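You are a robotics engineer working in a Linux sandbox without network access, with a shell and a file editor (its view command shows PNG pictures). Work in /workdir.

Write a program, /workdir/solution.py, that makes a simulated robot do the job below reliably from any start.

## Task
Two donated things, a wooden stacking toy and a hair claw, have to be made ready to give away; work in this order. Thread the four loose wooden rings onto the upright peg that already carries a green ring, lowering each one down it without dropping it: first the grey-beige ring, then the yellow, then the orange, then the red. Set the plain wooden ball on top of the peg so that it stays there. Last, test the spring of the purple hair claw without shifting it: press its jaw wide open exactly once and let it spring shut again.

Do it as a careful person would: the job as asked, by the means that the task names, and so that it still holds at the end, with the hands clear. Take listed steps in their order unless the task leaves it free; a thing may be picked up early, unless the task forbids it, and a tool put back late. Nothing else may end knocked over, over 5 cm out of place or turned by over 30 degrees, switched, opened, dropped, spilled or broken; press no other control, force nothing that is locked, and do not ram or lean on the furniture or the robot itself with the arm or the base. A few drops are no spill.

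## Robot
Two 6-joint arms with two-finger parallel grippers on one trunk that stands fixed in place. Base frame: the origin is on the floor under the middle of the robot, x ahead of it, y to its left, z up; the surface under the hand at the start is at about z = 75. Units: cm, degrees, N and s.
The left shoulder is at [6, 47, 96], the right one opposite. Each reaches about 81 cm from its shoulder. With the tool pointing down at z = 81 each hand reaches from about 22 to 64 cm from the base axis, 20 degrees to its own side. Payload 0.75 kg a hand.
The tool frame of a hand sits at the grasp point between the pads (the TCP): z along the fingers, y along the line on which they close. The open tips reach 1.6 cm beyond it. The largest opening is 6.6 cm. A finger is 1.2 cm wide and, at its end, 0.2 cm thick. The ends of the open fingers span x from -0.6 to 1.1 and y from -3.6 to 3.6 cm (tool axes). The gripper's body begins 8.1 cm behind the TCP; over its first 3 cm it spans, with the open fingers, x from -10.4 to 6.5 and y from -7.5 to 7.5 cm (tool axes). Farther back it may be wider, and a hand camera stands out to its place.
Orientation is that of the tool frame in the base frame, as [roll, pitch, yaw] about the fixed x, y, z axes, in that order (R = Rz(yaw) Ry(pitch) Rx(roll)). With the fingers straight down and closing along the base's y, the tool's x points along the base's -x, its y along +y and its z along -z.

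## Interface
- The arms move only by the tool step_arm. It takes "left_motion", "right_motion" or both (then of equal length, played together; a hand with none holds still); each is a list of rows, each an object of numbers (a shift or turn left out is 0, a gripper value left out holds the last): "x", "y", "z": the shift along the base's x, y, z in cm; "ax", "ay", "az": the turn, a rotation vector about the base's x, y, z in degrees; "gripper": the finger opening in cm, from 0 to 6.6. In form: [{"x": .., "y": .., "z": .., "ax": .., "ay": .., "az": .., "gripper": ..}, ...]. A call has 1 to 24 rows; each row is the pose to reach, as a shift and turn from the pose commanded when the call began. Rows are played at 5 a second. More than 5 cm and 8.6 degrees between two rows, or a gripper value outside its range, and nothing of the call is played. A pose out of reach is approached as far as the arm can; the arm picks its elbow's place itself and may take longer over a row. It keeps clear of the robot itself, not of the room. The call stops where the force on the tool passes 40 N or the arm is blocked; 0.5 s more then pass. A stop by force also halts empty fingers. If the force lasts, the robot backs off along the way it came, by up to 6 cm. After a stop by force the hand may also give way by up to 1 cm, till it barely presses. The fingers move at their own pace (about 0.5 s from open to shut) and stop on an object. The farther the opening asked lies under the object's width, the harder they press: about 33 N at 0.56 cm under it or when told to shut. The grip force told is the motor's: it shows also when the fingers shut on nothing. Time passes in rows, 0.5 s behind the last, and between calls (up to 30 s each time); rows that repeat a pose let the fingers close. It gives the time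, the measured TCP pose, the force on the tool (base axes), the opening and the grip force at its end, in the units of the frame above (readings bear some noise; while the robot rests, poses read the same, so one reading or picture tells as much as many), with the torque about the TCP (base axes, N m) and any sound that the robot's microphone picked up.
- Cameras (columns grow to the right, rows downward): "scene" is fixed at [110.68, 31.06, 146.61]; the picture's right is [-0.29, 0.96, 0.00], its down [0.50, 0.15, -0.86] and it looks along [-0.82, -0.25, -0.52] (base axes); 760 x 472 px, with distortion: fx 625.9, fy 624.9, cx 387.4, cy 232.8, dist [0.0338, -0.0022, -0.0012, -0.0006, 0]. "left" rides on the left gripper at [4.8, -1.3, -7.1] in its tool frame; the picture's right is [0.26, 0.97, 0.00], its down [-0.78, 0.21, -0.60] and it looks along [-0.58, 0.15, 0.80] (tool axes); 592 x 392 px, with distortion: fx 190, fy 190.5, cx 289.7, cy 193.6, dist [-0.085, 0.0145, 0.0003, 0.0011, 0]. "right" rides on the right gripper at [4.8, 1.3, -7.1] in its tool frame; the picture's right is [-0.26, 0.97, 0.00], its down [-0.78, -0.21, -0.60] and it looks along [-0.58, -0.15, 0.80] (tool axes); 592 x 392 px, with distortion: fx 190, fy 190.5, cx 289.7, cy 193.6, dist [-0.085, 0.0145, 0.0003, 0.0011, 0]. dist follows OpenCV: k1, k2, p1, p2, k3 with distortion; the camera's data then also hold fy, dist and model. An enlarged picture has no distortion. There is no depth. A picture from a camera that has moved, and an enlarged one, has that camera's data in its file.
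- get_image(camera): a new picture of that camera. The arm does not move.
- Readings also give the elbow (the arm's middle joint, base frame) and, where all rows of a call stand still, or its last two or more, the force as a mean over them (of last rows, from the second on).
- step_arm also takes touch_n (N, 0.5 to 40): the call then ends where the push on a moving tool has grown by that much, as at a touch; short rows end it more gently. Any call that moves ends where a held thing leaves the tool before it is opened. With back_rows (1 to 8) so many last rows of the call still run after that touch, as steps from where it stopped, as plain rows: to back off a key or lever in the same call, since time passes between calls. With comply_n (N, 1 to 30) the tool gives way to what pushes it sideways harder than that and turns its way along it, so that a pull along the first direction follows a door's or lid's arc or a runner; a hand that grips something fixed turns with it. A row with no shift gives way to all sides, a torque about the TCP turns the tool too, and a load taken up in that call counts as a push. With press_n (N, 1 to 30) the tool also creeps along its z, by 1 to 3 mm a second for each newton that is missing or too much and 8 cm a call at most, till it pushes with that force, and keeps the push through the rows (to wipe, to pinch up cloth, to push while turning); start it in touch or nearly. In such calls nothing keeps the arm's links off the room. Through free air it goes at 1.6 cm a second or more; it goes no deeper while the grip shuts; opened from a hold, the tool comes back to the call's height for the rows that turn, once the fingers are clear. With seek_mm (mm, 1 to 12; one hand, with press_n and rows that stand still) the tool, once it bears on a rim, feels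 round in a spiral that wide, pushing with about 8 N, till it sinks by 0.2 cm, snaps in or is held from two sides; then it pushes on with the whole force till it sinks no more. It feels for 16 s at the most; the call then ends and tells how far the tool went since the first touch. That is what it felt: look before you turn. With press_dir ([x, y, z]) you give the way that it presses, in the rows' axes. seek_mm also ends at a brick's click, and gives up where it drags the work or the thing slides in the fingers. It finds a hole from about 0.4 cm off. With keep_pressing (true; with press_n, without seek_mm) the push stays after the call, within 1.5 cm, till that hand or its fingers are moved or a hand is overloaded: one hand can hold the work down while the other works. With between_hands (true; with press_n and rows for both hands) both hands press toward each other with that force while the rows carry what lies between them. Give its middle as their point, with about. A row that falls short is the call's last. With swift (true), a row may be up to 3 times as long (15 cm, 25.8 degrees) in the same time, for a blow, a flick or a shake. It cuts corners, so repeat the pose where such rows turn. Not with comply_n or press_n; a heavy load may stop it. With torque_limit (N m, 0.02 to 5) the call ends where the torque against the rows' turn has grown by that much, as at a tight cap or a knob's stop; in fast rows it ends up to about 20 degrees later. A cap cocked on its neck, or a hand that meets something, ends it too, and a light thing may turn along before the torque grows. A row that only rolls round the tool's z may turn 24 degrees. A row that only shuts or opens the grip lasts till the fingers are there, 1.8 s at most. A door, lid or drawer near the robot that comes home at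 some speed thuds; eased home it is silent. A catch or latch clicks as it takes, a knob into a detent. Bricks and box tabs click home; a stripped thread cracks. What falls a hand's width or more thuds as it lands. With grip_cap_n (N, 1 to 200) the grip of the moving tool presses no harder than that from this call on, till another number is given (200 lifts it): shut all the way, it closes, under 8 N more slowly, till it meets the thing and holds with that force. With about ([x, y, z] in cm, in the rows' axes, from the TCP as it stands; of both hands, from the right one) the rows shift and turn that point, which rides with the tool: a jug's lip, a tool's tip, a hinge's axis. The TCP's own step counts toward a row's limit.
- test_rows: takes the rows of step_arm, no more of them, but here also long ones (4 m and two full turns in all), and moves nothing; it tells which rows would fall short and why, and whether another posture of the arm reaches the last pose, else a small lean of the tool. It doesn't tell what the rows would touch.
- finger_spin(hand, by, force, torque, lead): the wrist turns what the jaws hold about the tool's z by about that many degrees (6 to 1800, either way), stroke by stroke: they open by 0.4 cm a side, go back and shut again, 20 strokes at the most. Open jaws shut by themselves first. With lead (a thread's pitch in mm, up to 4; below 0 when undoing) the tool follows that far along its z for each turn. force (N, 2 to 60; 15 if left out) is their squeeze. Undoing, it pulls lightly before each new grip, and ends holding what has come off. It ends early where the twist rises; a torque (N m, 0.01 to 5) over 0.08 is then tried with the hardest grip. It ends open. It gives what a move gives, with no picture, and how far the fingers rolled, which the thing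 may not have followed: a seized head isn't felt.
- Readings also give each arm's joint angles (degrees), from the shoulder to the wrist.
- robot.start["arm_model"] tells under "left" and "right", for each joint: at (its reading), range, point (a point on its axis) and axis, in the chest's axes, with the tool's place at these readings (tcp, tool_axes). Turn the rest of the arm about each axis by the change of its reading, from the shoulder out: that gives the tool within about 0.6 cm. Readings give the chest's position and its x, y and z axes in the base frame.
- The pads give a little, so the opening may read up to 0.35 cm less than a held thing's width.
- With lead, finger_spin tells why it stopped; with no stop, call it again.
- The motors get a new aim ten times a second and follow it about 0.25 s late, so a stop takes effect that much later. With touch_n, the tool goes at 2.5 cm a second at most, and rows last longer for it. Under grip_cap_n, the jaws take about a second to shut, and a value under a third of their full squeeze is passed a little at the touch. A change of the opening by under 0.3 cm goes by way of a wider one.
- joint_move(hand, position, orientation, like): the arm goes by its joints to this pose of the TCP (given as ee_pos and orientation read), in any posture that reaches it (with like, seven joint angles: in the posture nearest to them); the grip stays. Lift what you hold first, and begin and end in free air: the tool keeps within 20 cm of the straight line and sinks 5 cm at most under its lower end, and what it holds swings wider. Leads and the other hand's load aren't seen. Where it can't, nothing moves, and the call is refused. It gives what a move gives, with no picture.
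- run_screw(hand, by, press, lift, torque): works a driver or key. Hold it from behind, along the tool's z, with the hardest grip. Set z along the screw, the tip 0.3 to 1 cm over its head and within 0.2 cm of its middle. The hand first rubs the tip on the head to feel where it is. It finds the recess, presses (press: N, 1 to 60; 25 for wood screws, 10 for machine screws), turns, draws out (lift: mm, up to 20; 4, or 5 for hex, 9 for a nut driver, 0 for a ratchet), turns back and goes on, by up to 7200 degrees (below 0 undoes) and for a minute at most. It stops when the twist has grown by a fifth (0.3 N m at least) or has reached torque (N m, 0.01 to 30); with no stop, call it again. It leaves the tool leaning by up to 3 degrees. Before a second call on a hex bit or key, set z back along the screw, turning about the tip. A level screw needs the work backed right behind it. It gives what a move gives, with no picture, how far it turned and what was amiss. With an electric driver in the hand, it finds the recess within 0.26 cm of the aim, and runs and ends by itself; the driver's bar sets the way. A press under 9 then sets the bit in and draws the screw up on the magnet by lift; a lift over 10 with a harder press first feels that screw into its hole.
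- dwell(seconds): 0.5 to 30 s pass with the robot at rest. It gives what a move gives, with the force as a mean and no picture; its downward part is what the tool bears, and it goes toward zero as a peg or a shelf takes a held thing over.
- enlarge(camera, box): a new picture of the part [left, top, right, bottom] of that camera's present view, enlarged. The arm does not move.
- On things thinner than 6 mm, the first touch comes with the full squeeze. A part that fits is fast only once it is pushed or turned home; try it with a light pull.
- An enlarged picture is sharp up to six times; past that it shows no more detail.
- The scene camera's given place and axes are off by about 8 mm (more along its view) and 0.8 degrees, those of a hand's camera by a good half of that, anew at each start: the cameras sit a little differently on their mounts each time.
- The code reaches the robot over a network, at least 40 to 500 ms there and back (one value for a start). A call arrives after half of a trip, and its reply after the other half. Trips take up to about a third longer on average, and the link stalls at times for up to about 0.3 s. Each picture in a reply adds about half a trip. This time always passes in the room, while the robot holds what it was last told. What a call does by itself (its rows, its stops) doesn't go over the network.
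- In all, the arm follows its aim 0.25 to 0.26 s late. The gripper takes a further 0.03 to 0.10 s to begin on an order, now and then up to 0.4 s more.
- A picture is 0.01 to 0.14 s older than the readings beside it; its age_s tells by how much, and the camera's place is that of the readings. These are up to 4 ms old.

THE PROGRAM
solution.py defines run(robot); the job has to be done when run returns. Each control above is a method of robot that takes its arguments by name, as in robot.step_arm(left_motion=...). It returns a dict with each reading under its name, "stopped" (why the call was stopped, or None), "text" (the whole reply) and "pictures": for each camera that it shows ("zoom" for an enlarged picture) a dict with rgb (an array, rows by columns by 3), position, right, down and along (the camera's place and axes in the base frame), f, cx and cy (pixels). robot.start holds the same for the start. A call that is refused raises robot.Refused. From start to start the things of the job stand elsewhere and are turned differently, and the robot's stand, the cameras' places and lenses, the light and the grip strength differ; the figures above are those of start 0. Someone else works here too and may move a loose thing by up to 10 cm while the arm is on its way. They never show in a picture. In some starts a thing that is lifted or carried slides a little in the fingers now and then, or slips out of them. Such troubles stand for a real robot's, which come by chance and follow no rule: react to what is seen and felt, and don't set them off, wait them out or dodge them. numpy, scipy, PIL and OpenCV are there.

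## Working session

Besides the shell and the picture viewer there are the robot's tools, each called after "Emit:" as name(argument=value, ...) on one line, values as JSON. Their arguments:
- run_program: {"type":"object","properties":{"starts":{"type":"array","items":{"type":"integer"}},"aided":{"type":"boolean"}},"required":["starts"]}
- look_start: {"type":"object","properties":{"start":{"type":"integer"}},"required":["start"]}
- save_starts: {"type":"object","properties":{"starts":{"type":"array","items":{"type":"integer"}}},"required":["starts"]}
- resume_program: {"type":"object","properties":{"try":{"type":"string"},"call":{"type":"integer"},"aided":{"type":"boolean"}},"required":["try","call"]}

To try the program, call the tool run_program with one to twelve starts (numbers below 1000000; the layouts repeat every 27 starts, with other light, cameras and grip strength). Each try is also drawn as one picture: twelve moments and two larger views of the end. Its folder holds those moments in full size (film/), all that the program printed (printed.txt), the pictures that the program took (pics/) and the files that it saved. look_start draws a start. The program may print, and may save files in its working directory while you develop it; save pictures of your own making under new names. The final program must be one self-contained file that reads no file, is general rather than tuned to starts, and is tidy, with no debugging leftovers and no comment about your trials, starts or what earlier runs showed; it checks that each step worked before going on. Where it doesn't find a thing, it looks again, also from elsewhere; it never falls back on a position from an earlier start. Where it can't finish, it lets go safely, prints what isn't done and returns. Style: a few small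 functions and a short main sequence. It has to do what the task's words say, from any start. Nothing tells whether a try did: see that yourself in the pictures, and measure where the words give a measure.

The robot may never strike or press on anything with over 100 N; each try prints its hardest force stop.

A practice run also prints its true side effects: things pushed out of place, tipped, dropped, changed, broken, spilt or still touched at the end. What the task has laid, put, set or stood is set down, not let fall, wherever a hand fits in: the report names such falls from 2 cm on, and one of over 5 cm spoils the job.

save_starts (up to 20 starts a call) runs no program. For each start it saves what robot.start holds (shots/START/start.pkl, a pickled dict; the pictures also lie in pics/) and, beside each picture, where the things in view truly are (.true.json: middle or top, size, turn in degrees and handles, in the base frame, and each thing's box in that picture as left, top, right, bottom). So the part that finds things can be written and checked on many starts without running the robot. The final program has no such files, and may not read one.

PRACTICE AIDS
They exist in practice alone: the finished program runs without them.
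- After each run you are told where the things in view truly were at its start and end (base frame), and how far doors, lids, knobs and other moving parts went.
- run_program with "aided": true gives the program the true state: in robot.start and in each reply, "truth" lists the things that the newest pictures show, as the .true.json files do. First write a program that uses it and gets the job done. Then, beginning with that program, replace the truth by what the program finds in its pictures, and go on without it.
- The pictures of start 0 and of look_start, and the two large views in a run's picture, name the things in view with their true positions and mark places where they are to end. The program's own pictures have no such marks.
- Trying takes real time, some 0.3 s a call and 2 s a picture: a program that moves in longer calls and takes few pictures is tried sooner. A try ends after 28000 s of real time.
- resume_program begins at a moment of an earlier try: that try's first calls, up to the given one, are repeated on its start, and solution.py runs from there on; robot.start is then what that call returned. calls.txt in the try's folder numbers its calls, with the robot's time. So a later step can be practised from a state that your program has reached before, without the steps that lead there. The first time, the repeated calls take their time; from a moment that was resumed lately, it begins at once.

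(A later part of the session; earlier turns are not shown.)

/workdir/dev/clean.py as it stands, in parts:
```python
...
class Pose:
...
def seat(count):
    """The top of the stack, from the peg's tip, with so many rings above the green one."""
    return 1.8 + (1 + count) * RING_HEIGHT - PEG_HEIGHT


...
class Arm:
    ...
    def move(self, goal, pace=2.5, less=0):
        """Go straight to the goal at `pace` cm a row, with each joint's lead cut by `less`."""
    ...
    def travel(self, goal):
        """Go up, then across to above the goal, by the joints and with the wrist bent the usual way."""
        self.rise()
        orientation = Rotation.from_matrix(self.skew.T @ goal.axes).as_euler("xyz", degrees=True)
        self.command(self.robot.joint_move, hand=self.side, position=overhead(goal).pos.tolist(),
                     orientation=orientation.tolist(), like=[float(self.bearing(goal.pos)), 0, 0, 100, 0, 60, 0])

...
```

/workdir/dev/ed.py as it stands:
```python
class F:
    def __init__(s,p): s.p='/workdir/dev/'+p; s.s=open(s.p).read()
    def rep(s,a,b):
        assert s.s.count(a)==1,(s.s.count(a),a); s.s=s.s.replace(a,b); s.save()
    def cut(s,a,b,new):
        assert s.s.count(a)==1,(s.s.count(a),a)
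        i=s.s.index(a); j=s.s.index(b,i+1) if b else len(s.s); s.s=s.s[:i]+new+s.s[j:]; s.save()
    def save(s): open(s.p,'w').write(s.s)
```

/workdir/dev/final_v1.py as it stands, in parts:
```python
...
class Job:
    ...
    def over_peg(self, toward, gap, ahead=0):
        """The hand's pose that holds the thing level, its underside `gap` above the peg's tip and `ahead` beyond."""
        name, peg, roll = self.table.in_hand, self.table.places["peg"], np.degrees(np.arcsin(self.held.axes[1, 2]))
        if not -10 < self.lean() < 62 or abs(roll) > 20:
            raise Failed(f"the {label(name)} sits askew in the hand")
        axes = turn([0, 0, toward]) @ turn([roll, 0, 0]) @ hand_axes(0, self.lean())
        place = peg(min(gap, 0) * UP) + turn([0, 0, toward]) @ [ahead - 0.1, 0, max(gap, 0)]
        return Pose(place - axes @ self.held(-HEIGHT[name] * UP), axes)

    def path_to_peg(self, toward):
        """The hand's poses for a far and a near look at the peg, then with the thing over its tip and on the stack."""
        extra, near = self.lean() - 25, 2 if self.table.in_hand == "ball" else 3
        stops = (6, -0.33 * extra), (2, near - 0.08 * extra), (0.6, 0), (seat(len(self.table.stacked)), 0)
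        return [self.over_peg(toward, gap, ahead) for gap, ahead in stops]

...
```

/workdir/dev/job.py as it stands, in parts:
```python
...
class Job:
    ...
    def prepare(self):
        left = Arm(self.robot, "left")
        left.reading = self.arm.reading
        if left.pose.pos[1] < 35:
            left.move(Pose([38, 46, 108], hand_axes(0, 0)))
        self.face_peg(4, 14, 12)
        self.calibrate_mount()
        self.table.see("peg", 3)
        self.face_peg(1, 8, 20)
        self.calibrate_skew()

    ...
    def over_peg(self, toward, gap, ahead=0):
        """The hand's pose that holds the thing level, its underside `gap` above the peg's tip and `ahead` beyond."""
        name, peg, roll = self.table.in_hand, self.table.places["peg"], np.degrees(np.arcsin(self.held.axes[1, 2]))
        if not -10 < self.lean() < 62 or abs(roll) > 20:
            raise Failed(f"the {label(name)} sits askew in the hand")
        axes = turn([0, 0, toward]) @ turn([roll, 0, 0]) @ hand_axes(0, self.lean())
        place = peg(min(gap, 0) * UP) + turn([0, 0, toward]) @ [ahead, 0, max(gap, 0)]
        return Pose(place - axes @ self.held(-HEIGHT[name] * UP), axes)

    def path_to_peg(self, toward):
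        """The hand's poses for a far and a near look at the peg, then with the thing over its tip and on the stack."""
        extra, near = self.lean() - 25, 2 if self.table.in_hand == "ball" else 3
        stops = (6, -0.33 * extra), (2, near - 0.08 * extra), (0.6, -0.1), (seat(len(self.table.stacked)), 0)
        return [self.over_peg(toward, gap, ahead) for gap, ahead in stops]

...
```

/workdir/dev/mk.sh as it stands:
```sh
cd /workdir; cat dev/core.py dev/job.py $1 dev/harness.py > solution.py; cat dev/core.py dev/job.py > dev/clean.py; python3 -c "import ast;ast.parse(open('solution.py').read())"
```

View /workdir/view/a.png

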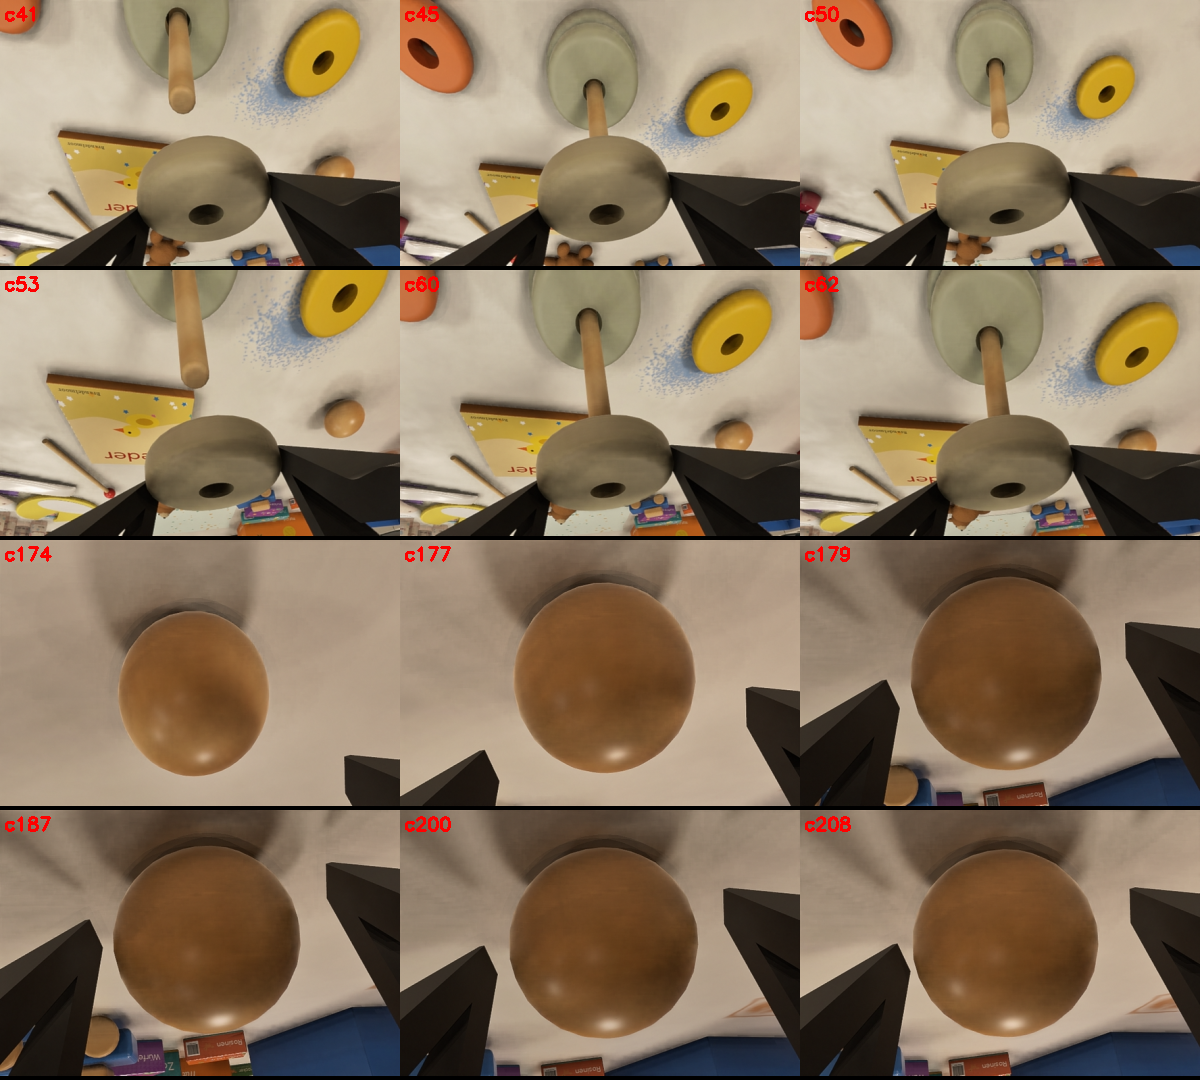

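```bash
cd /workdir/dev; python3 - <<'E'
from ed import F
j=F('job.py')
j.rep('[ahead, 0, max(gap, 0)]','[ahead - 0.1, 0, max(gap, 0)]')
j.rep('(0.6, -0.1), (seat(','(0.6, 0), (seat(')
j.rep('left.move(Pose(','left.travel(Pose(')
E
cd ..; sh dev/mk.sh
```

```text
(no output)
```

Emit:
run_program(starts=[221,225,234], aided=true)

```text
start 221: the program ran to its end; ended at 782 s after 377 calls; force stops 0; side effects: none; picture: runs/032_start221/film.png
truly, at the start (base frame, cm): stacking ring middle [51.2, -21.7, 75.9], turned 96.0 degrees; stacking peg middle [39.8, -26.6, 81.3], turned -176.0 degrees; stacking ring middle [42.0, -18.0, 75.9], turned -90.0 degrees; stacking ring middle [35.5, -36.5, 75.9], turned -63.0 degrees; stacking ring middle [30.5, -27.7, 75.9], turned 126.0 degrees; wooden ball middle [55.4, -3.7, 77.2], turned 147.0 degrees; hair claw jaw middle [35.8, -5.0, 76.7], turned to -0.0 degrees (shut 0.0, open 60.0); hair claw middle [33.4, -5.0, 77.2], turned -90.0 degrees; stacking ring middle [39.8, -26.6, 77.7], turned -176.0 degrees; gift box lid middle [54.9, 22.0, 83.9], turned -88.0 degrees; gift box middle [54.9, 22.0, 79.8], turned -88.0 degrees; nail polish bottle cap middle [53.1, -61.7, 79.5], turned -90.0 degrees; song book middle [56.1, -38.0, 75.6], turned -102.0 degrees
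truly, at the end (base frame, cm): stacking ring middle [39.3, -27.0, 79.6], turned 138.0 degrees; stacking peg middle [39.4, -26.8, 81.3], turned -177.0 degrees; stacking ring middle [39.4, -26.8, 81.4], turned 13.0 degrees; stacking ring middle [39.4, -26.8, 83.3], turned -144.0 degrees; stacking ring middle [39.5, -26.8, 85.1], turned -171.0 degrees; wooden ball middle [66.0, -37.4, 77.2], turned 106.0 degrees; hair claw jaw middle [35.8, -5.0, 76.7], turned to -0.0 degrees (shut 0.0, open 60.0); teddy bear middle [76.7, -37.9, 76.8]; song book middle [56.1, -38.0, 75.6], turned -102.0 degrees; xylophone mallet middle [65.1, -49.1, 76.1], turned 5.0 degrees; nail polish bottle cap middle [57.3, -60.5, 79.5], turned -90.0 degrees; wipes pack middle [67.6, -59.5, 76.0], turned -132.0 degrees; nail polish bottle middle [57.3, -60.5, 78.6], turned -90.0 degrees; front wheels middle [83.6, -19.2, 76.3], turned to -0.0 degrees (shut 0.0, open 360.0); nail polish bottle cap middle [55.8, -63.2, 79.5], turned -90.0 degrees; wooden lorry middle [82.6, -16.4, 77.7], turned -70.0 degrees
truly, parts that move: hair claw jaw turns from 0 (shut) to 60 (open) degrees: -0 at the start, -0 to -0 on the way, -0 at the end; rear wheels turns from 0 (shut) to 360 (open) degrees: -0 at the start, -0 to -0 on the way, -0 at the end; front wheels turns from 0 (shut) to 360 (open) degrees: -0 at the start, -0 to -0 on the way, -0 at the end
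Trying again: the ball is not where it was.
Trying again: the ball does not go down the peg.
Trying again: the ball is not on the peg.
Trying again: the ball does not go down the peg.
Trying again: the ball does not go down the peg.
Trying again: the ball does not go down the peg.
Trying again: the ball does not go down the peg.
Not done: putting the ball on the peg, testing the claw (the ball does not go down the peg).

start 225: the program ran to its end; ended at 354 s after 211 calls; force stops 0; side effects: none; picture: runs/032_start225/film.png
truly, at the start (base frame, cm): stacking ring middle [60.2, -18.1, 75.9], turned -148.0 degrees; stacking peg middle [39.0, -24.8, 81.3], turned -40.0 degrees; stacking ring middle [42.0, -13.0, 75.9], turned -90.0 degrees; stacking ring middle [37.1, -36.3, 75.9], turned 164.0 degrees; stacking ring middle [28.7, -26.9, 75.9], turned 171.0 degrees; wooden ball middle [54.6, -5.3, 77.2], turned 89.0 degrees; hair claw jaw middle [35.8, 0.0, 76.7], turned to -0.0 degrees (shut 0.0, open 60.0); hair claw middle [33.4, 0.0, 77.2], turned -90.0 degrees; stacking ring middle [39.0, -24.8, 77.7], turned -40.0 degrees; gift box lid middle [54.9, 27.0, 83.9], turned -88.0 degrees
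truly, at the end (base frame, cm): stacking ring middle [38.9, -24.9, 79.6], turned -144.0 degrees; stacking peg middle [39.0, -24.8, 81.3], turned -40.0 degrees; stacking ring middle [39.0, -24.9, 81.4], turned -3.0 degrees; stacking ring middle [39.0, -24.9, 83.3], turned 101.0 degrees; stacking ring middle [39.0, -24.9, 85.1], turned -115.0 degrees; wooden ball middle [39.0, -24.9, 88.3], turned 81.0 degrees; hair claw jaw middle [35.9, 0.1, 76.7], turned to -0.0 degrees (shut 0.0, open 60.0); hair claw middle [33.4, 0.1, 77.2], turned -89.0 degrees; stacking ring middle [39.0, -24.8, 77.7], turned -40.0 degrees; gift box lid middle [54.9, 27.0, 83.9], turned -88.0 degrees; packing card middle [47.0, 59.0, 75.0], turned -90.0 degrees; gift box middle [54.9, 27.0, 79.8], turned -88.0 degrees; rubber stamp middle [57.0, 65.0, 78.9], turned -90.0 degrees; song book middle [56.1, -33.0, 75.6], turned -102.0 degrees
truly, parts that move: hair claw jaw turns from 0 (shut) to 60 (open) degrees: -0 at the start, -0 to 60 on the way, -0 at the end; rear wheels turns from 0 (shut) to 360 (open) degrees: -0 at the start, -0 to -0 on the way, -0 at the end; front wheels turns from 0 (shut) to 360 (open) degrees: -0 at the start, -0 to -0 on the way, -0 at the end

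start 234: the program ran to its end; ended at 443 s after 236 calls; force stops 0; side effects: none; picture: runs/032_start234/film.png
truly, at the start (base frame, cm): stacking ring middle [52.5, -16.0, 75.9], turned -122.0 degrees; stacking peg middle [37.0, -23.1, 81.3], turned -91.0 degrees; stacking ring middle [41.1, -8.4, 75.9], turned 163.0 degrees; stacking ring middle [34.7, -33.4, 75.9], turned -129.0 degrees; stacking ring middle [23.8, -19.4, 75.9], turned 114.0 degrees; wooden ball middle [63.5, -9.1, 77.2], turned -3.0 degrees; hair claw jaw middle [35.8, 0.0, 76.7], turned to -0.0 degrees (shut 0.0, open 60.0); stacking ring middle [37.0, -23.1, 77.7], turned -91.0 degrees; hair claw middle [33.4, 0.0, 77.2], turned -90.0 degrees; song book middle [56.1, -33.0, 75.6], turned -102.0 degrees; nail polish bottle cap middle [53.1, -56.7, 79.5], turned -90.0 degrees; gift box lid middle [54.9, 27.0, 83.9], turned -88.0 degrees; nail polish bottle cap middle [52.5, -59.7, 79.5], turned -90.0 degrees; nail polish bottle cap middle [50.1, -61.8, 79.5], turned -90.0 degrees; nail polish bottle cap middle [47.7, -63.9, 79.5], turned -90.0 degrees; rice cake bag middle [33.6, -63.9, 76.4], turned -167.0 degrees
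truly, at the end (base frame, cm): stacking ring middle [36.8, -23.0, 79.6], turned -100.0 degrees; stacking peg middle [36.9, -23.1, 81.3], turned -91.0 degrees; stacking ring middle [36.8, -23.0, 81.4], turned -86.0 degrees; stacking ring middle [36.8, -23.1, 83.3], turned 161.0 degrees; stacking ring middle [36.8, -23.0, 85.1], turned 3.0 degrees; wooden ball middle [36.9, -22.9, 88.3], turned -18.0 degrees; hair claw jaw middle [35.7, 0.0, 76.7], turned to -0.0 degrees (shut 0.0, open 60.0); hair claw middle [33.2, 0.1, 77.2], turned -91.0 degrees; stacking ring middle [36.9, -23.1, 77.7], turned -91.0 degrees; gift box lid middle [54.9, 27.0, 83.9], turned -88.0 degrees; packing card middle [47.0, 59.0, 75.0], turned -90.0 degrees; gift box middle [54.9, 27.0, 79.8], turned -88.0 degrees; ink pad middle [59.0, 55.0, 75.8], turned -90.0 degrees; rubber stamp middle [57.0, 65.0, 78.9], turned -90.0 degrees; song book middle [56.1, -33.0, 75.6], turned -102.0 degrees
truly, parts that move: hair claw jaw turns from 0 (shut) to 60 (open) degrees: -0 at the start, -0 to 60 on the way, -0 at the end; rear wheels turns from 0 (shut) to 360 (open) degrees: -0 at the start, -0 to -0 on the way, -0 at the end; front wheels turns from 0 (shut) to 360 (open) degrees: -0 at the start, -0 to -0 on the way, -0 at the end
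Trying again: the yellow ring is not where it was.
```

```bash
cd /workdir; sed -n '/> pick ball/,/not on the peg/p' runs/032_start221/out.txt | grep -vE 'claw|survey' | sed -E 's/ +/ /g; s/\[ /[/g; s/ \]/]/g; s/(^|[^0-9])0\./\1./g; s/share //; s/like //; s/\[-?\. -?\. -?\.\] //' | cut -c1-150
```

```text
158 322s > pick ball
159 322s !! None ['every row is in reach']
161 330s fit#140 peg .78 .88 ok d [-.07 .08 .14] [.3 -1. -.] err [.03 .31 .18] true [39.7, -26.6, 81.3] tilt 0
161 330s fit#141 ball 1.00 1.00 ok d [-1.51 .23 -.09] err [.47 .83 -.11] true [55.4, -3.7, 77.2] tilt 0
162 330s fit#143 ball .91 1.00 ok d [-1.9 -.04 .01] err [.08 .56 -.01] true [55.4, -3.7, 77.2] tilt 0
163 336s mv [-.1 1.72 -11.5] miss [-.28 .04 -.96] F [-13.2, -12.1, -.8] w 6.6
164 338s mv [.28 -.04 .96] miss [.16 -.17 -.53] F [6.6, 5.5, -1.8] w 6.6
165 338s fit#144 ball .00 .00 NO d [. . .] err [.88 8.26 -.01] true [54.6, -11.4, 77.2] tilt 59
165 338s PRINT Trying again: the ball is not where it was.
165 338s > let_go
166 342s mv [. . 13.09] miss [.22 .32 .23] F [-11.1, -11.4, -6.4] w 6.6
166 342s < let_go None at [55.12 -3.62 96.73] lean 30 w 6.6
166 342s > pick ball
167 342s fit#145 peg .82 .89 ok d [-.04 .1 .18] [.4 -1. .] err [.05 .34 .22] true [39.7, -26.6, 81.3] tilt 0
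167 342s fit#146 ball 1.00 1.00 ok d [-.27 .15 -.29] err [.33 .75 -.29] true [54.6, -11.4, 77.2] tilt 59
168 342s !! None ['every row is in reach']
170 346s fit#148 peg .59 .49 NO d [.33 .31 .36] [.3 -.4 -.] err [.43 .55 .4] true [39.7, -26.6, 81.3] tilt 0
170 346s fit#149 peg .57 .48 NO d [.2 .54 -.] [1.1 -2.1 -.] err [.1 .34 -.] true [39.7, -26.6, 81.3] tilt 0
170 346s fit#150 peg .58 .48 NO d [.38 -.14 .22] [.9 -1.9 .] err [.28 .46 .22] true [39.7, -26.6, 81.3] tilt 0
170 346s fit#151 ball 1.00 1.00 ok d [-.2 -.09 -.34] err [.14 .66 -.63] true [54.6, -11.4, 77.2] tilt 59
171 346s fit#153 ball .89 1.00 ok d [-.08 -.06 .] err [.25 .69 -.29] true [54.6, -11.4, 77.2] tilt 59
172 353s mv [-.12 -.19 -9.73] miss [-.41 -.65 1.26] F [-10.3, -8.3, -2.2] w 6.6
173 355s mv [.41 .65 -1.26] miss [.11 .18 .36] F [.9, .3, 2.3] w 6.6
174 355s fit#154 ball .91 1.00 ok d [-.38 -.12 .25] err [-.12 .57 -.04] true [54.6, -11.4, 77.2] tilt 59
175 358s mv [-.49 -.3 -3.71] miss [-.37 -.14 -.44] F [-11.3, -8.2, -1.1] w 6.6
176 360s mv [.37 .14 .44] miss [.04 .18 .12] F [-2.0, -1.4, -1.1] w 6.6
177 360s fit#155 ball .94 1.00 ok d [-.02 -.02 .06] err [-.15 .55 .01] true [54.6, -11.4, 77.2] tilt 59
178 364s mv [-.06 -.2 -2.07] miss [.08 -.16 .25] F [-9.5, -7.2, .2] w 6.6
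179 364s fit#156 ball .90 1.00 ok d [-.05 -.03 .03] err [-.2 .53 .04] true [54.6, -11.4, 77.2] tilt 59
180 367s mv [-.13 .14 -.62] miss [-.08 .02 -.25] F [-13.1, -9.8, -.5] w 6.6
181 369s mv [.08 -.02 .25] miss [.22 .13 .12] F [11.1, 8.6, -.2] w 6.6
182 371s mv [-.22 -.13 -.12] miss [-.25 -.2 -.54] F [15.6, 11.2, -3.3] w 6.6
183 373s mv [.25 .2 .54] miss [.03 . .18] F [-6.4, -4.8, -3.6] w 6.6
184 373s fit#157 ball .93 1.00 ok d [-.01 -.02 .02] err [-.2 .51 .06] true [54.6, -11.4, 77.2] tilt 59
185 377s grip (0,) 4.41 23.9 [54.71 -10.6 78.22]
186 381s mv [-.01 -.06 18.28] miss [.46 .32 -.11] F [18.2, 13.1, 3.8] w 4.41
186 381s < pick None at [55.16 -10.34 96.39] lean 20 w 4.41
187 381s !! None ['every row is in reach']
187 381s > align 31.4127500600897
189 384s fit#158 ball .96 .97 ok d [.23 .13 -.] err [-.04 .32 .06] true [41.3, -25.7, 94.4] tilt 57
189 384s fit#159 peg .87 .87 ok d [-.11 .1 -.25] [-.7 .4 .] err [-.01 .33 -.21] true [39.7, -26.6, 81.3] tilt 0
190 388s mv [.35 .28 -2.86] miss [-.31 -.21 .46] F [-1.2, .2, .9] w 4.4
191 390s mv [.31 .21 -.46] miss [-.01 -.01 -.09] F [-1.5, -.7, .0] w 4.4
192 390s fit#160 ball .96 .97 ok d [-. -. .] err [-.07 .32 .1] true [41.7, -25.4, 91.4] tilt 59
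192 390s fit#161 peg .86 .87 ok d [.1 .03 .08] [-1.5 3.7 -.] err [.09 .35 -.13] true [39.7, -26.6, 81.3] tilt 0
193 395s mv [-1.92 -1.21 -1.23] miss [-.01 -.03 -.15] F [-1.0, -.8, -5.0] w 4.4
194 396s mv [.01 .03 .15] miss [-.05 -.08 -.07] F [4.3, 3.2, -2.9] w 4.4
195 399s mv [.05 .08 .07] miss [.11 .08 .23] F [4.5, 3.2, -2.1] w 4.4
196 401s mv [-.11 -.08 -.23] miss [-.05 -.03 .06] F [-1.0, -.3, -2.7] w 4.4
197 401s fit#162 ball .99 .97 ok d [-.03 -.01 .01] err [-.07 .37 .04] true [39.7, -26.7, 90.3] tilt 59
197 401s fit#163 peg .89 .79 ok d [-.37 -.15 .12] [2.1 -5.1 -.] err [-.27 .2 -.02] true [39.7, -26.6, 81.3] tilt 0
197 401s < align None at [39.79 -26.24 91.28] lean 20 w 4.4
197 401s > lower 31.4127500600897
198 405s mv [.01 .01 -1.67] miss [.45 .17 .98] F [5.7, 2.6, 7.2] w 4.31
198 405s PRINT Trying again: the ball does not go down the peg.
199 405s !! None ['every row is in reach']
199 405s > align 31.566254633693465
200 408s mv [. . 5.91] miss [-.2 -.15 -.95] F [4.6, 5.1, -.9] w 4.31
202 410s fit#164 ball .95 .96 ok d [.08 .05 .15] err [-.04 .25 .03] true [40.8, -26.0, 95.2] tilt 50
202 410s fit#165 peg .82 .86 ok d [-. -.06 .06] [.1 .1 -.] err [.09 .39 -.07] true [39.7, -26.7, 81.3] tilt 0
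203 414s mv [.97 .63 -3.5] miss [.13 .17 -.34] F [3.6, 1.7, 1.0] w 4.31
204 414s fit#166 ball .99 .97 ok d [. -. .] err [-.04 .35 .09] true [41.9, -25.3, 91.3] tilt 50
204 414s fit#167 peg .84 .86 ok d [-.02 .02 .07] [-.3 .3 .] err [.08 .41 -.] true [39.7, -26.7, 81.3] tilt 0
205 418s mv [-2.18 -1.4 -.99] miss [.05 -.05 -.14] F [9.4, 4.8, -1.1] w 4.31
206 420s mv [-.05 .05 .14] miss [-.12 .03 .05] F [-.2, 1.2, -5.2] w 4.31
207 422s mv [.12 -.03 -.05] miss [-.02 .03 .11] F [-3.3, -1.7, -3.0] w 4.31
208 422s fit#168 ball .97 .93 ok d [-.03 -.01 .01] err [-.05 .28 .12] true [39.7, -26.6, 90.4] tilt 50
208 422s fit#169 peg .90 .83 ok d [.06 .04 .03] [.2 .2 -.] err [.14 .45 .03] true [39.7, -26.7, 81.3] tilt 0
208 422s < align None at [39.75 -26.27 91.3] lean 20 w 4.31
208 422s > lower 31.566254633693465
209 426s mv [.04 -.03 -1.72] miss [.5 .13 .7] F [3.5, -.5, 3.6] w 4.18
210 429s mv [-.5 -.13 -.7] miss [-.03 -.05 .03] F [1.6, -.4, 2.2] w 4.15
211 429s fit#170 ball .88 .93 ok d [.46 .32 .38] err [-.08 .42 .1] true [40.2, -26.5, 89.1] tilt 36
211 429s fit#171 ball .88 .93 ok d [.47 .32 .38] err [-.08 .43 .1] true [40.2, -26.5, 89.1] tilt 36
211 429s fit#172 peg .70 .67 ok d [-1.33 -.15 .3] [.5 -2.4 -.] err [-.36 .36 -.11] true [38.8, -26.8, 81.7] tilt 7
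212 434s mv [-1.71 -.41 -.41] miss [.22 .3 .67] F [2.3, 1.6, 7.9] w 4.15
213 436s mv [-.22 -.3 -.67] miss [.12 -.09 .01] F [2.8, .3, 7.5] w 4.01
214 436s fit#173 ball .54 .94 ok d [.46 -.02 .47] err [.28 .4 -.12] true [38.7, -27.0, 89.4] tilt 34
214 436s fit#174 ball .68 .92 ok d [.27 .09 .67] err [.1 .51 .08] true [38.7, -27.0, 89.4] tilt 34
214 436s fit#175 peg .71 .62 ok d [-1.48 -.41 .14] [1.3 -5.4 -.] err [-1.04 .25 -.17] true [38.0, -27.1, 81.9] tilt 13
214 436s < lower None at [38.17 -26.85 89.21] lean 20 w 4.01
214 436s > let_go
215 441s grip (6.6,) 6.58 .0 [38.13 -26.87 89.25]
216 444s mv [. . 7.25] miss [-.63 -.31 -1.35] F [5.8, 4.6, .8] w 6.58
216 444s < let_go None at [37.5 -27.18 95.15] lean 17 w 6.58
216 444s > is_seated ball .05
218 445s fit#176 peg .89 .85 ok d [2.84 .4 -.37] [-.1 .4 -.] err [.41 .45 .06] true [39.4, -26.9, 81.3] tilt 0
218 445s fit#177 peg .71 .66 ok d [2.74 .43 -.34] [-.3 -.1 .] err [.3 .48 .09] true [39.4, -26.9, 81.3] tilt 0
218 445s < is_seated False at [33.81 -28.97 95.76] lean 17 w 6.58
218 445s PRINT Trying again: the ball is not on the peg.
220 450s > pick ball
222 456s fit#180 peg .00 .00 NO d [. . .] err [-2.44 .05 .43] true [39.4, -26.9, 81.3] tilt 0
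222 456s fit#181 ball .93 .95 ok d [.04 -.07 -.06] err [-.06 .03 -.16] true [69.3, -35.7, 77.3] tilt 112
223 456s !! None ['every row is in reach']
225 461s fit#183 peg .73 .86 ok d [1.97 .07 -1.13] [-.3 4.7 -.] err [-.46 .12 -.7] true [39.4, -26.9, 81.3] tilt 0
225 461s fit#184 ball .95 .97 ok d [.69 .22 -.2] err [.63 .26 -.35] true [69.3, -35.7, 77.3] tilt 112
226 461s !! None ['every row is in reach']
228 465s fit#186 peg .74 .86 ok d [.43 .24 .46] [.7 -2. .] err [-.04 .36 -.24] true [39.4, -26.9, 81.3] tilt 0
228 465s fit#187 ball .97 .96 ok d [.69 .22 -.2] err [.63 .25 -.36] true [69.3, -35.7, 77.3] tilt 112
229 465s fit#189 ball .96 1.00 ok d [.14 .01 .34] err [.09 .04 .19] true [69.3, -35.7, 77.3] tilt 112
230 470s mv [1.56 .19 -11.23] miss [-.28 -.04 -1.28] F [3.1, .7, -.7] w 6.58
231 472s mv [.28 .04 1.28] miss [.07 -.03 -.5] F [27.5, 4.8, -2.9] w 6.58
232 472s fit#190 ball .86 1.00 ok d [-.08 .2 .03] err [. .24 .22] true [69.3, -35.7, 77.3] tilt 112
233 475s mv [.16 .29 -3.07] miss [-.11 -.05 .62] F [-17.0, -3.3, -1.6] w 6.58
234 477s mv [.11 .05 -.62] miss [.1 .07 .03] F [-11.9, -2.1, -.1] w 6.58
235 477s fit#191 ball .92 .99 ok d [-.07 .05 -.03] err [-.06 .28 .18] true [69.3, -35.7, 77.3] tilt 112
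236 481s mv [. . -2.06] miss [-.1 -.02 .21] F [18.0, 3.7, -1.5] w 6.58
237 481s fit#192 ball .93 .98 ok d [.05 -.06 -.] err [-.02 .33 .28] true [69.3, -35.8, 77.2] tilt 114
238 484s mv [.19 -.03 -.61] miss [-.03 -.05 .22] F [-19.5, -2.5, .6] w 6.58
239 486s mv [.03 .05 -.22] miss [.17 .06 .08] F [-19.3, -2.9, 2.2] w 6.58
240 488s mv [-.17 -.06 -.08] miss [-.12 -.13 -.5] F [24.8, 3.7, -2.8] w 6.59
241 490s mv [.12 .13 .5] miss [.2 .13 .21] F [13.0, 3.3, -1.4] w 6.58
242 492s mv [-.2 -.13 -.21] miss [-.19 -.15 -.41] F [24.9, 4.2, -3.8] w 6.58
243 494s mv [.19 .15 .41] miss [-.09 -.06 .07] F [6.2, 1.0, -3.5] w 6.58
244 494s fit#193 ball .96 .99 ok d [.02 .03 -.06] err [-.1 .35 .23] true [69.4, -35.8, 77.2] tilt 114
245 498s grip (0,) 4.16 23.2 [69.31 -35.5 78.33]
246 503s mv [-1.5 -.26 18.17] miss [.56 .17 -.76] F [15.9, 2.6, -1.8] w 4.16
246 503s < pick None at [68.37 -35.59 95.74] lean 24 w 4.16
247 503s !! None ['every row is in reach']
247 503s > align 31.559628009518274
249 506s fit#194 ball .48 .81 NO d [.41 .23 .23] err [.33 .46 -.23] true [39.0, -27.1, 94.9] tilt 133
249 506s fit#195 ball .60 .93 ok d [.22 .16 .46] err [.14 .39 .] true [39.0, -27.1, 94.9] tilt 133
249 506s fit#196 peg .83 .75 ok d [.58 .32 .75] [. -.1 -.] err [.12 .44 .04] true [39.4, -26.9, 81.3] tilt 0
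250 510s mv [2. 1.25 -3.06] miss [-.17 . .34] F [-.2, -.7, -.9] w 4.16
251 510s fit#197 ball .94 .91 ok d [-.2 -.07 .23] err [-.12 .38 .22] true [40.9, -25.9, 92.2] tilt 135
251 510s fit#198 peg .76 .86 ok d [-.06 .03 -.08] [-.7 .9 -.] err [.06 .47 -.03] true [39.4, -26.9, 81.3] tilt 0
252 514s mv [-1.41 -.95 -2.06] miss [-.16 .04 -.17] F [-.2, .2, -4.5] w 4.16
253 516s mv [.16 -.04 .17] miss [-.02 -.13 -.07] F [.4, -1.4, -5.3] w 4.16
254 518s mv [.02 .13 .07] miss [.03 .09 .04] F [5.9, 3.9, -1.0] w 4.16
255 520s mv [-.03 -.09 -.04] miss [.03 -.02 .03] F [5.8, .9, -1.8] w 4.16
256 520s fit#199 ball .91 .91 ok d [.01 -. -.01] err [-.09 .4 .18] true [39.5, -26.9, 90.2] tilt 134
256 520s fit#200 peg .90 .79 ok d [-.06 -.03 .09] [.5 -.8 .] err [. .45 .06] true [39.4, -26.9, 81.3] tilt 0
256 520s < align None at [39.4 -26.57 90.59] lean 25 w 4.16
256 520s > lower 31.559628009518274
257 525s mv [-.05 .01 -1.62] miss [.18 .12 1.21] F [-3.4, -1.9, 6.1] w 4.16
257 525s PRINT Trying again: the ball does not go down the peg.
258 525s !! None ['every row is in reach']
258 525s > align 31.601097865888434
259 528s mv [. . 6.32] miss [-.16 -.09 -1.14] F [5.3, 3.8, -.5] w 4.16
261 529s fit#201 ball .97 .91 ok d [.05 .05 .08] err [-.16 .37 .1] true [39.3, -27.0, 95.2] tilt 128
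261 529s fit#202 peg .77 .79 ok d [.01 -.07 -.01] [.4 -.2 -.] err [.06 .4 -.04] true [39.4, -26.9, 81.3] tilt 0
262 534s mv [1.95 1.14 -3.54] miss [.13 -.01 .32] F [-5.1, -3.5, -2.0] w 4.16
263 534s fit#203 ball .97 .91 ok d [. -. .] err [-.08 .3 .18] true [41.3, -25.8, 91.9] tilt 129
263 534s fit#204 peg .84 .88 ok d [-.08 .03 .07] [-.5 -.6 -.] err [-.02 .44 .03] true [39.4, -26.9, 81.3] tilt 0
264 538s mv [-1.93 -1.02 -1.65] miss [-.06 .04 -.18] F [1.1, 1.4, -3.7] w 4.16
265 540s mv [.06 -.04 .18] miss [.11 -.01 .04] F [4.1, 1.1, -1.8] w 4.16
266 541s mv [-.11 .01 -.04] miss [-.14 .04 -.01] F [3.7, 3.5, -1.5] w 4.16
267 543s mv [.14 -.04 .01] miss [-.04 -.09 .05] F [-.7, -2.5, -.8] w 4.16
268 545s mv [.04 .09 -.05] miss [-. .04 -.03] F [.5, 1.7, .9] w 4.16
269 545s fit#205 ball .92 .90 ok d [. -. -.01] err [-.2 .32 .19] true [39.5, -26.8, 90.2] tilt 129
269 545s fit#206 peg .80 .81 ok d [-. -.02 -.02] [.3 .8 -.] err [-.02 .41 .01] true [39.4, -26.9, 81.3] tilt 0
269 545s < align None at [39.24 -26.6 90.53] lean 25 w 4.16
269 545s > lower 31.601097865888434
270 550s mv [.01 -.04 -1.56] miss [.42 .16 1.04] F [-2.4, -2.5, 6.8] w 4.16
270 550s PRINT Trying again: the ball does not go down the peg.
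270 550s > put_back
271 553s mv [. . 6.49] miss [-.19 -.03 -1.15] F [3.0, .6, -4.9] w 4.16
273 559s mv [1.72 .28 -15.73] miss [-.31 -.21 -1.07] F [9.4, 1.1, -2.4] w 4.16
274 560s mv [.31 .21 1.07] miss [-.09 .11 -.6] F [24.3, 4.2, -3.4] w 4.16
275 562s mv [.09 -.11 .6] miss [-.1 .11 .12] F [9.5, 1.6, -3.9] w 4.16
276 565s mv [.27 -.08 -2.02] miss [.16 -.17 .68] F [-3.6, -.8, -.4] w 4.16
276 565s > let_go
277 567s grip (6.6,) 6.59 .0 [69.5 -35.57 78.56]
278 572s mv [. . 17.94] miss [.59 .13 .06] F [-23.9, -3.5, -7.8] w 6.59
278 572s < let_go None at [70.09 -35.44 96.56] lean 25 w 6.59
278 572s < put_back None at [70.09 -35.44 96.56] lean 25 w 6.59
278 572s > let_go
278 572s < let_go None at [70.09 -35.44 96.56] lean 25 w 6.59
278 572s > is_seated ball
280 574s fit#207 peg .90 .85 ok d [.26 -.01 -.03] [-. .2 -.] err [.24 .42 -.] true [39.4, -26.9, 81.3] tilt 0
280 574s fit#208 peg .67 .63 ok d [.28 -.04 .03] [.1 .4 .] err [.26 .39 .06] true [39.4, -26.9, 81.3] tilt 0
280 574s < is_seated False at [36. -28.61 95.56] lean 16 w 6.59
280 574s > pick ball
281 574s fit#209 peg .78 .85 ok d [.33 .13 .19] [1.2 -1.3 .] err [.31 .57 .23] true [39.4, -26.9, 81.3] tilt 0
281 574s fit#210 ball .81 .87 ok d [.1 -.23 .01] err [.8 .37 .01] true [69.7, -35.8, 77.2] tilt 122
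282 574s !! None ['every row is in reach']
284 582s fit#212 peg .77 .85 ok d [.33 .14 .2] [1.2 -1.2 -.] err [.32 .57 .24] true [39.4, -26.9, 81.3] tilt 0
284 582s fit#213 ball .81 .88 ok d [-.04 -.04 -.08] err [.77 .33 -.07] true [69.7, -35.8, 77.2] tilt 122
285 582s fit#215 ball .89 1.00 ok d [-.77 -.56 .1] err [.04 -.18 .1] true [69.7, -35.8, 77.2] tilt 122
286 587s mv [1.5 .54 -11.42] miss [-.09 .05 -.95] F [8.7, 1.3, -1.2] w 6.59
287 587s fit#216 ball .95 1.00 ok d [-.03 .2 .02] err [.01 .02 .12] true [69.7, -35.8, 77.2] tilt 122
288 590s mv [.61 .47 -2.64] miss [-.23 .01 .03] F [.5, 1.2, -1.5] w 6.59
289 592s mv [.23 -.01 -.03] miss [-.04 .01 -.09] F [3.5, 1.0, -.5] w 6.59
290 592s fit#217 ball .89 .98 ok d [-.07 .06 -.01] err [-.07 .07 .11] true [69.7, -35.8, 77.2] tilt 122
291 596s mv [.27 .22 -1.92] miss [.05 -.15 .1] F [17.8, 1.0, -1.6] w 6.59
292 596s fit#218 ball .93 .93 ok d [-.01 .07 .04] err [-.08 .14 .15] true [69.7, -35.8, 77.2] tilt 122
293 599s mv [. .26 -.46] miss [-.03 -.19 .13] F [1.4, -.1, 1.0] w 6.59
294 601s mv [.03 .19 -.13] miss [-. .13 -.] F [4.2, .2, -.3] w 6.59
295 603s mv [. -.13 .] miss [.02 .13 .11] F [-16.8, -1.7, 1.8] w 6.59
296 605s mv [-.02 -.13 -.11] miss [-.12 -.04 -.15] F [-7.5, -1.5, -.4] w 6.59
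297 607s mv [.12 .04 .15] miss [.28 .02 .38] F [12.2, 1.5, .5] w 6.59
298 609s mv [-.28 -.02 -.38] miss [-.01 -.06 -.01] F [9.9, 1.7, .5] w 6.59
299 609s fit#219 ball .94 .91 ok d [-. -.02 -.02] err [-.08 .12 .12] true [69.7, -35.8, 77.2] tilt 122
300 613s grip (0,) 4.44 23.8 [69.71 -35.63 78.08]
301 617s mv [-2.84 -1.66 18.42] miss [.44 -.04 -.62] F [.4, -1.4, -2.1] w 4.43
301 617s < pick None at [67.31 -37.33 95.88] lean 29 w 4.43
302 617s !! None ['every row is in reach']
302 617s > align 31.60890050639463
304 620s fit#220 ball .99 .93 ok d [.01 .01 .05] err [-.04 .31 .29] true [37.9, -27.8, 94.5] tilt 120
304 620s fit#221 peg .87 .80 ok d [.19 .01 .01] [-.3 .3 .] err [.18 .44 .05] true [39.4, -26.9, 81.3] tilt 0
305 624s mv [2.96 1.8 -2.95] miss [-.16 .01 .23] F [-1.1, .2, .5] w 4.44
306 624s fit#222 ball .99 .92 ok d [.01 . -.] err [-.1 .33 .27] true [40.8, -26.0, 91.8] tilt 122
306 624s fit#223 peg .83 .89 ok d [-.37 -.02 -.02] [.6 -2. -.] err [-.19 .42 .02] true [39.4, -26.9, 81.3] tilt 0
307 628s mv [-1.57 -.86 -1.64] miss [-.16 -.06 -.14] F [-.5, 1.0, -5.8] w 4.44
308 630s mv [.16 .06 .14] miss [-.02 -.06 -.01] F [.9, -.3, -2.7] w 4.44
309 630s fit#224 ball .96 .91 ok d [-. . -.01] err [-.2 .32 .21] true [39.3, -26.9, 90.2] tilt 122
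309 630s fit#225 peg .80 .84 ok d [.12 .03 .07] [-.7 1.9 -.] err [-.07 .44 .1] true [39.4, -26.9, 81.3] tilt 0
309 630s < align None at [39.17 -26.55 91.13] lean 30 w 4.44
309 630s > lower 31.60890050639463
310 635s mv [.06 .06 -1.59] miss [.34 .01 .97] F [.0, -2.2, 6.5] w 4.32
310 635s PRINT Trying again: the ball does not go down the peg.
311 635s !! None ['every row is in reach']
311 635s > align 31.720888845720086
312 638s mv [. . 5.99] miss [-.2 .13 -.95] F [4.6, 5.0, .9] w 4.32
314 639s fit#226 ball .97 .91 ok d [.03 . .23] err [. .39 .21] true [37.8, -27.7, 94.8] tilt 115
314 639s fit#227 peg .86 .83 ok d [.37 .07 -.04] [-.1 .1 .] err [.18 .39 -.01] true [39.4, -26.8, 81.3] tilt 0
315 643s mv [3.04 1.68 -3.22] miss [-.36 -.34 .24] F [-1.3, -2.1, -2.3] w 4.32
316 645s mv [.36 .34 -.24] miss [-.03 .03 -.14] F [-3.5, -1.2, -3.2] w 4.32
317 645s fit#228 ball .99 .91 ok d [. -. .] err [-.08 .41 .24] true [40.9, -26.0, 91.4] tilt 116
317 645s fit#229 peg .86 .91 ok d [-.23 . .12] [-.4 .2 -.] err [-.05 .4 .1] true [39.4, -26.8, 81.3] tilt 0
318 650s mv [-1.56 -.86 -1.14] miss [.04 .08 .1] F [4.2, 2.8, -1.8] w 4.32
319 651s mv [-.04 -.08 -.1] miss [.02 -.1 -.03] F [1.9, 3.0, -.9] w 4.32
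320 653s mv [-.02 .1 .03] miss [.07 .04 .11] F [5.3, 3.5, -1.4] w 4.32
321 655s mv [-.07 -.04 -.11] miss [-.19 .01 -.17] F [4.6, 3.6, .0] w 4.32
322 657s mv [.19 -.01 .17] miss [.07 -.01 .15] F [-1.0, .4, .0] w 4.32
323 659s mv [-.07 .01 -.15] miss [-. .12 .1] F [2.1, 2.2, -2.7] w 4.32
324 661s mv [. -.12 -.1] miss [-.06 -.07 -.07] F [1.7, 2.2, -1.8] w 4.32
325 661s fit#230 ball .96 .90 ok d [-.01 -. -.] err [-.11 .37 .23] true [39.3, -26.9, 90.2] tilt 116
325 661s fit#231 peg .89 .87 ok d [-.02 -.03 -.02] [.5 -.2 .] err [-.07 .36 .08] true [39.4, -26.8, 81.3] tilt 0
325 661s < align None at [39.25 -26.49 90.92] lean 30 w 4.32
325 661s > lower 31.720888845720086
326 666s mv [.06 .06 -1.53] miss [.5 .21 1.06] F [1.5, 2.6, 7.8] w 4.31
326 666s PRINT Trying again: the ball does not go down the peg.
326 666s > put_back
327 669s mv [. . 6.05] miss [-.27 -.37 -1.26] F [1.3, -.2, -2.9] w 4.31
329 675s mv [2.86 1.4 -15.55] miss [-.11 -.06 -1.06] F [16.0, 1.8, -.5] w 4.31
330 677s mv [.11 .06 1.06] miss [-.27 -.14 -.65] F [-3.0, -.3, -3.6] w 4.31
331 679s mv [.27 .14 .65] miss [.01 .11 -.1] F [22.9, 2.1, -3.0] w 4.31
332 681s mv [.29 .06 -1.8] miss [.14 .05 .68] F [16.5, 2.0, -2.7] w 4.31
332 681s > let_go
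333 683s grip (6.6,) 6.6 .1 [69.73 -35.65 78.66]
334 687s mv [. . 17.84] miss [.51 -.09 -.38] F [27.6, 2.2, 4.2] w 6.6
334 687s < let_go None at [70.24 -35.74 96.12] lean 30 w 6.6
334 687s < put_back None at [70.24 -35.74 96.12] lean 30 w 6.6
334 687s > let_go
334 687s < let_go None at [70.24 -35.74 96.12] lean 30 w 6.6
334 687s > is_seated ball
336 690s fit#232 peg .91 .85 ok d [.38 -.05 -.07] [-.1 .5 -.] err [.33 .35 .03] true [39.4, -26.8, 81.3] tilt 0
336 690s fit#233 peg .74 .65 ok d [.3 -.14 -.05] [.4 .1 .] err [.25 .25 .05] true [39.4, -26.8, 81.3] tilt 0
336 690s < is_seated False at [35.97 -28.55 95.49] lean 16 w 6.6
336 690s > pick ball
338 696s fit#234 peg .83 .80 ok d [.36 -.18 -.59] [2.2 1.2 .] err [.31 .22 -.49] true [39.4, -26.8, 81.3] tilt 0
338 696s fit#235 ball .70 .91 ok d [.15 -.19 -.04] err [-.25 .21 -.04] true [66.4, -37.6, 77.2] tilt 151
338 696s fit#236 ball .41 .62 NO d [-. .03 .08] err [6.8 4.03 .08] true [66.4, -37.6, 77.2] tilt 151
338 696s fit#237 ball .36 .55 NO d [.27 .59 .07] err [7.07 3.79 .07] true [66.4, -37.6, 77.2] tilt 151
339 696s fit#239 peg .74 .84 ok d [.27 -. -.04] [1.3 -1.7 .] err [.22 .4 .06] true [39.4, -26.8, 81.3] tilt 0
339 696s fit#240 ball .89 .98 ok d [.19 -.14 -.09] err [.59 .26 -.09] true [66.4, -37.6, 77.2] tilt 151
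340 696s !! None ['every row is in reach']
342 703s fit#242 peg .78 .84 ok d [.25 -. -.06] [1.2 -1.8 .] err [.2 .39 .04] true [39.4, -26.8, 81.3] tilt 0
342 703s fit#243 ball .89 .98 ok d [-.03 -.03 -.06] err [.56 .22 -.15] true [66.4, -37.6, 77.2] tilt 151
343 703s fit#245 ball .97 1.00 ok d [-.61 -.39 .11] err [-.02 -.13 .02] true [66.4, -37.6, 77.2] tilt 151
344 708s mv [.89 .01 -11.51] miss [-.09 -.12 -.97] F [2.0, -.7, -1.9] w 6.6
345 710s mv [.09 .12 .97] miss [.07 .01 -.13] F [11.7, .9, -2.8] w 6.6
346 710s fit#246 ball .84 1.00 ok d [.08 .27 .12] err [.06 .14 .14] true [66.4, -37.6, 77.2] tilt 151
347 714s mv [.31 .36 -3.35] miss [-.22 .07 .22] F [-6.1, .0, -1.8] w 6.6
348 716s mv [.22 -.07 -.22] miss [.11 -.1 .11] F [11.7, 1.2, -.7] w 6.6
349 716s fit#247 ball .95 .99 ok d [-.07 .03 .05] err [-.01 .17 .19] true [66.4, -37.6, 77.2] tilt 151
350 719s mv [-.02 .19 -2.06] miss [-.01 .07 .14] F [.3, .0, -2.3] w 6.6
351 719s fit#248 ball .98 .94 ok d [-.03 .01 .03] err [-.04 .18 .21] true [66.4, -37.6, 77.2] tilt 151
352 722s mv [.01 -.05 -.51] miss [-.09 -.03 -.19] F [3.6, .5, -.9] w 6.6
353 724s mv [.09 .03 .19] miss [.06 .08 -.02] F [4.1, 1.6, -2.0] w 6.6
354 724s fit#249 ball .93 .92 ok d [-.01 -.02 .01] err [-.05 .17 .22] true [66.4, -37.6, 77.2] tilt 151
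355 728s grip (0,) 4.38 23.4 [66.59 -37.34 78.11]
356 733s mv [-1.64 -.51 18.39] miss [.56 . -.17] F [5.7, .2, -2.7] w 4.38
356 733s < pick None at [65.51 -37.85 96.33] lean 25 w 4.38
357 733s !! None ['every row is in reach']
357 733s > align 31.709377715443775
359 735s fit#250 ball .86 .93 ok d [.01 -.01 -.02] err [. .31 .24] true [39.2, -26.9, 94.4] tilt 151
359 735s fit#251 ball .86 .93 ok d [.01 -.01 -.02] err [. .31 .24] true [39.2, -26.9, 94.4] tilt 151
359 735s fit#252 peg .86 .86 ok d [.3 -.08 -.09] [-.3 .5 -.] err [.25 .31 .01] true [39.4, -26.8, 81.3] tilt 0
360 741s mv [2.02 1.08 -2.81] miss [-.22 .05 .4] F [1.5, 1.1, -2.0] w 4.38
361 743s mv [.22 -.05 -.4] miss [-.09 -.21 -.19] F [-1.3, -.8, -1.5] w 4.38
362 743s fit#253 ball .88 .93 ok d [-. -. -.] err [-.15 .28 .23] true [41.3, -26.0, 91.4] tilt 149
362 743s fit#254 ball .88 .93 ok d [-. -. -.] err [-.15 .28 .23] true [41.3, -26.0, 91.4] tilt 149
362 743s fit#255 peg .87 .91 ok d [-.21 .04 .01] [-.8 .2 .] err [.04 .35 .03] true [39.4, -26.8, 81.3] tilt 0
363 747s mv [-1.8 -.79 -1.2] miss [.08 .06 .04] F [3.8, 2.4, -3.2] w 4.38
364 749s mv [-.08 -.06 -.04] miss [-.1 -.21 -.22] F [.9, .6, -6.5] w 4.38
365 751s mv [.1 .21 .22] miss [.06 .16 .19] F [2.2, .0, -2.6] w 4.38
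366 753s mv [-.06 -.16 -.19] miss [-.01 .12 .01] F [3.9, 3.7, -3.4] w 4.38
367 755s mv [.01 -.12 -.01] miss [.04 .01 .04] F [3.6, 3.4, -3.5] w 4.38
368 755s fit#256 ball .89 .90 ok d [-.01 -.01 .] err [-.12 .3 .17] true [39.5, -26.8, 90.3] tilt 149
368 755s fit#257 ball .89 .90 ok d [-.01 -.01 .] err [-.12 .3 .17] true [39.5, -26.8, 90.3] tilt 149
368 755s fit#258 peg .88 .85 ok d [.05 .01 .04] [.8 .5 -.] err [.09 .37 .06] true [39.4, -26.8, 81.3] tilt 0
368 755s < align None at [39.6 -26.34 91.18] lean 25 w 4.38
368 755s > lower 31.709377715443775
369 761s mv [-.03 -.02 -1.65] miss [.22 .04 1.11] F [-.7, -2.1, 9.5] w 4.35
369 761s > put_back
370 763s mv [. . 5.86] miss [-.21 -.05 -1.13] F [5.4, 3.6, .7] w 4.35
372 769s mv [1.75 .49 -15.21] miss [-.04 -.19 -.92] F [11.6, 1.8, -2.1] w 4.35
373 771s mv [.04 .19 .92] miss [-.21 -.04 -.59] F [19.5, 3.0, -4.1] w 4.35
374 773s mv [.21 .04 .59] miss [.09 -.03 .22] F [5.5, .5, -3.1] w 4.35
375 776s mv [.08 .09 -2.12] miss [-.07 .2 .48] F [14.4, 1.2, -.6] w 4.35
375 776s > let_go
376 778s grip (6.6,) 6.58 .1 [66.39 -37.06 78.8]
377 782s mv [. . 17.7] miss [.54 -.01 -.23] F [21.7, 2.4, 3.5] w 6.58
377 782s < let_go None at [66.93 -37.07 96.27] lean 25 w 6.58
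377 782s < put_back None at [66.93 -37.07 96.27] lean 25 w 6.58
377 782s > let_go
377 782s < let_go None at [66.93 -37.07 96.27] lean 25 w 6.58
377 782s cpu 142.493516631
```

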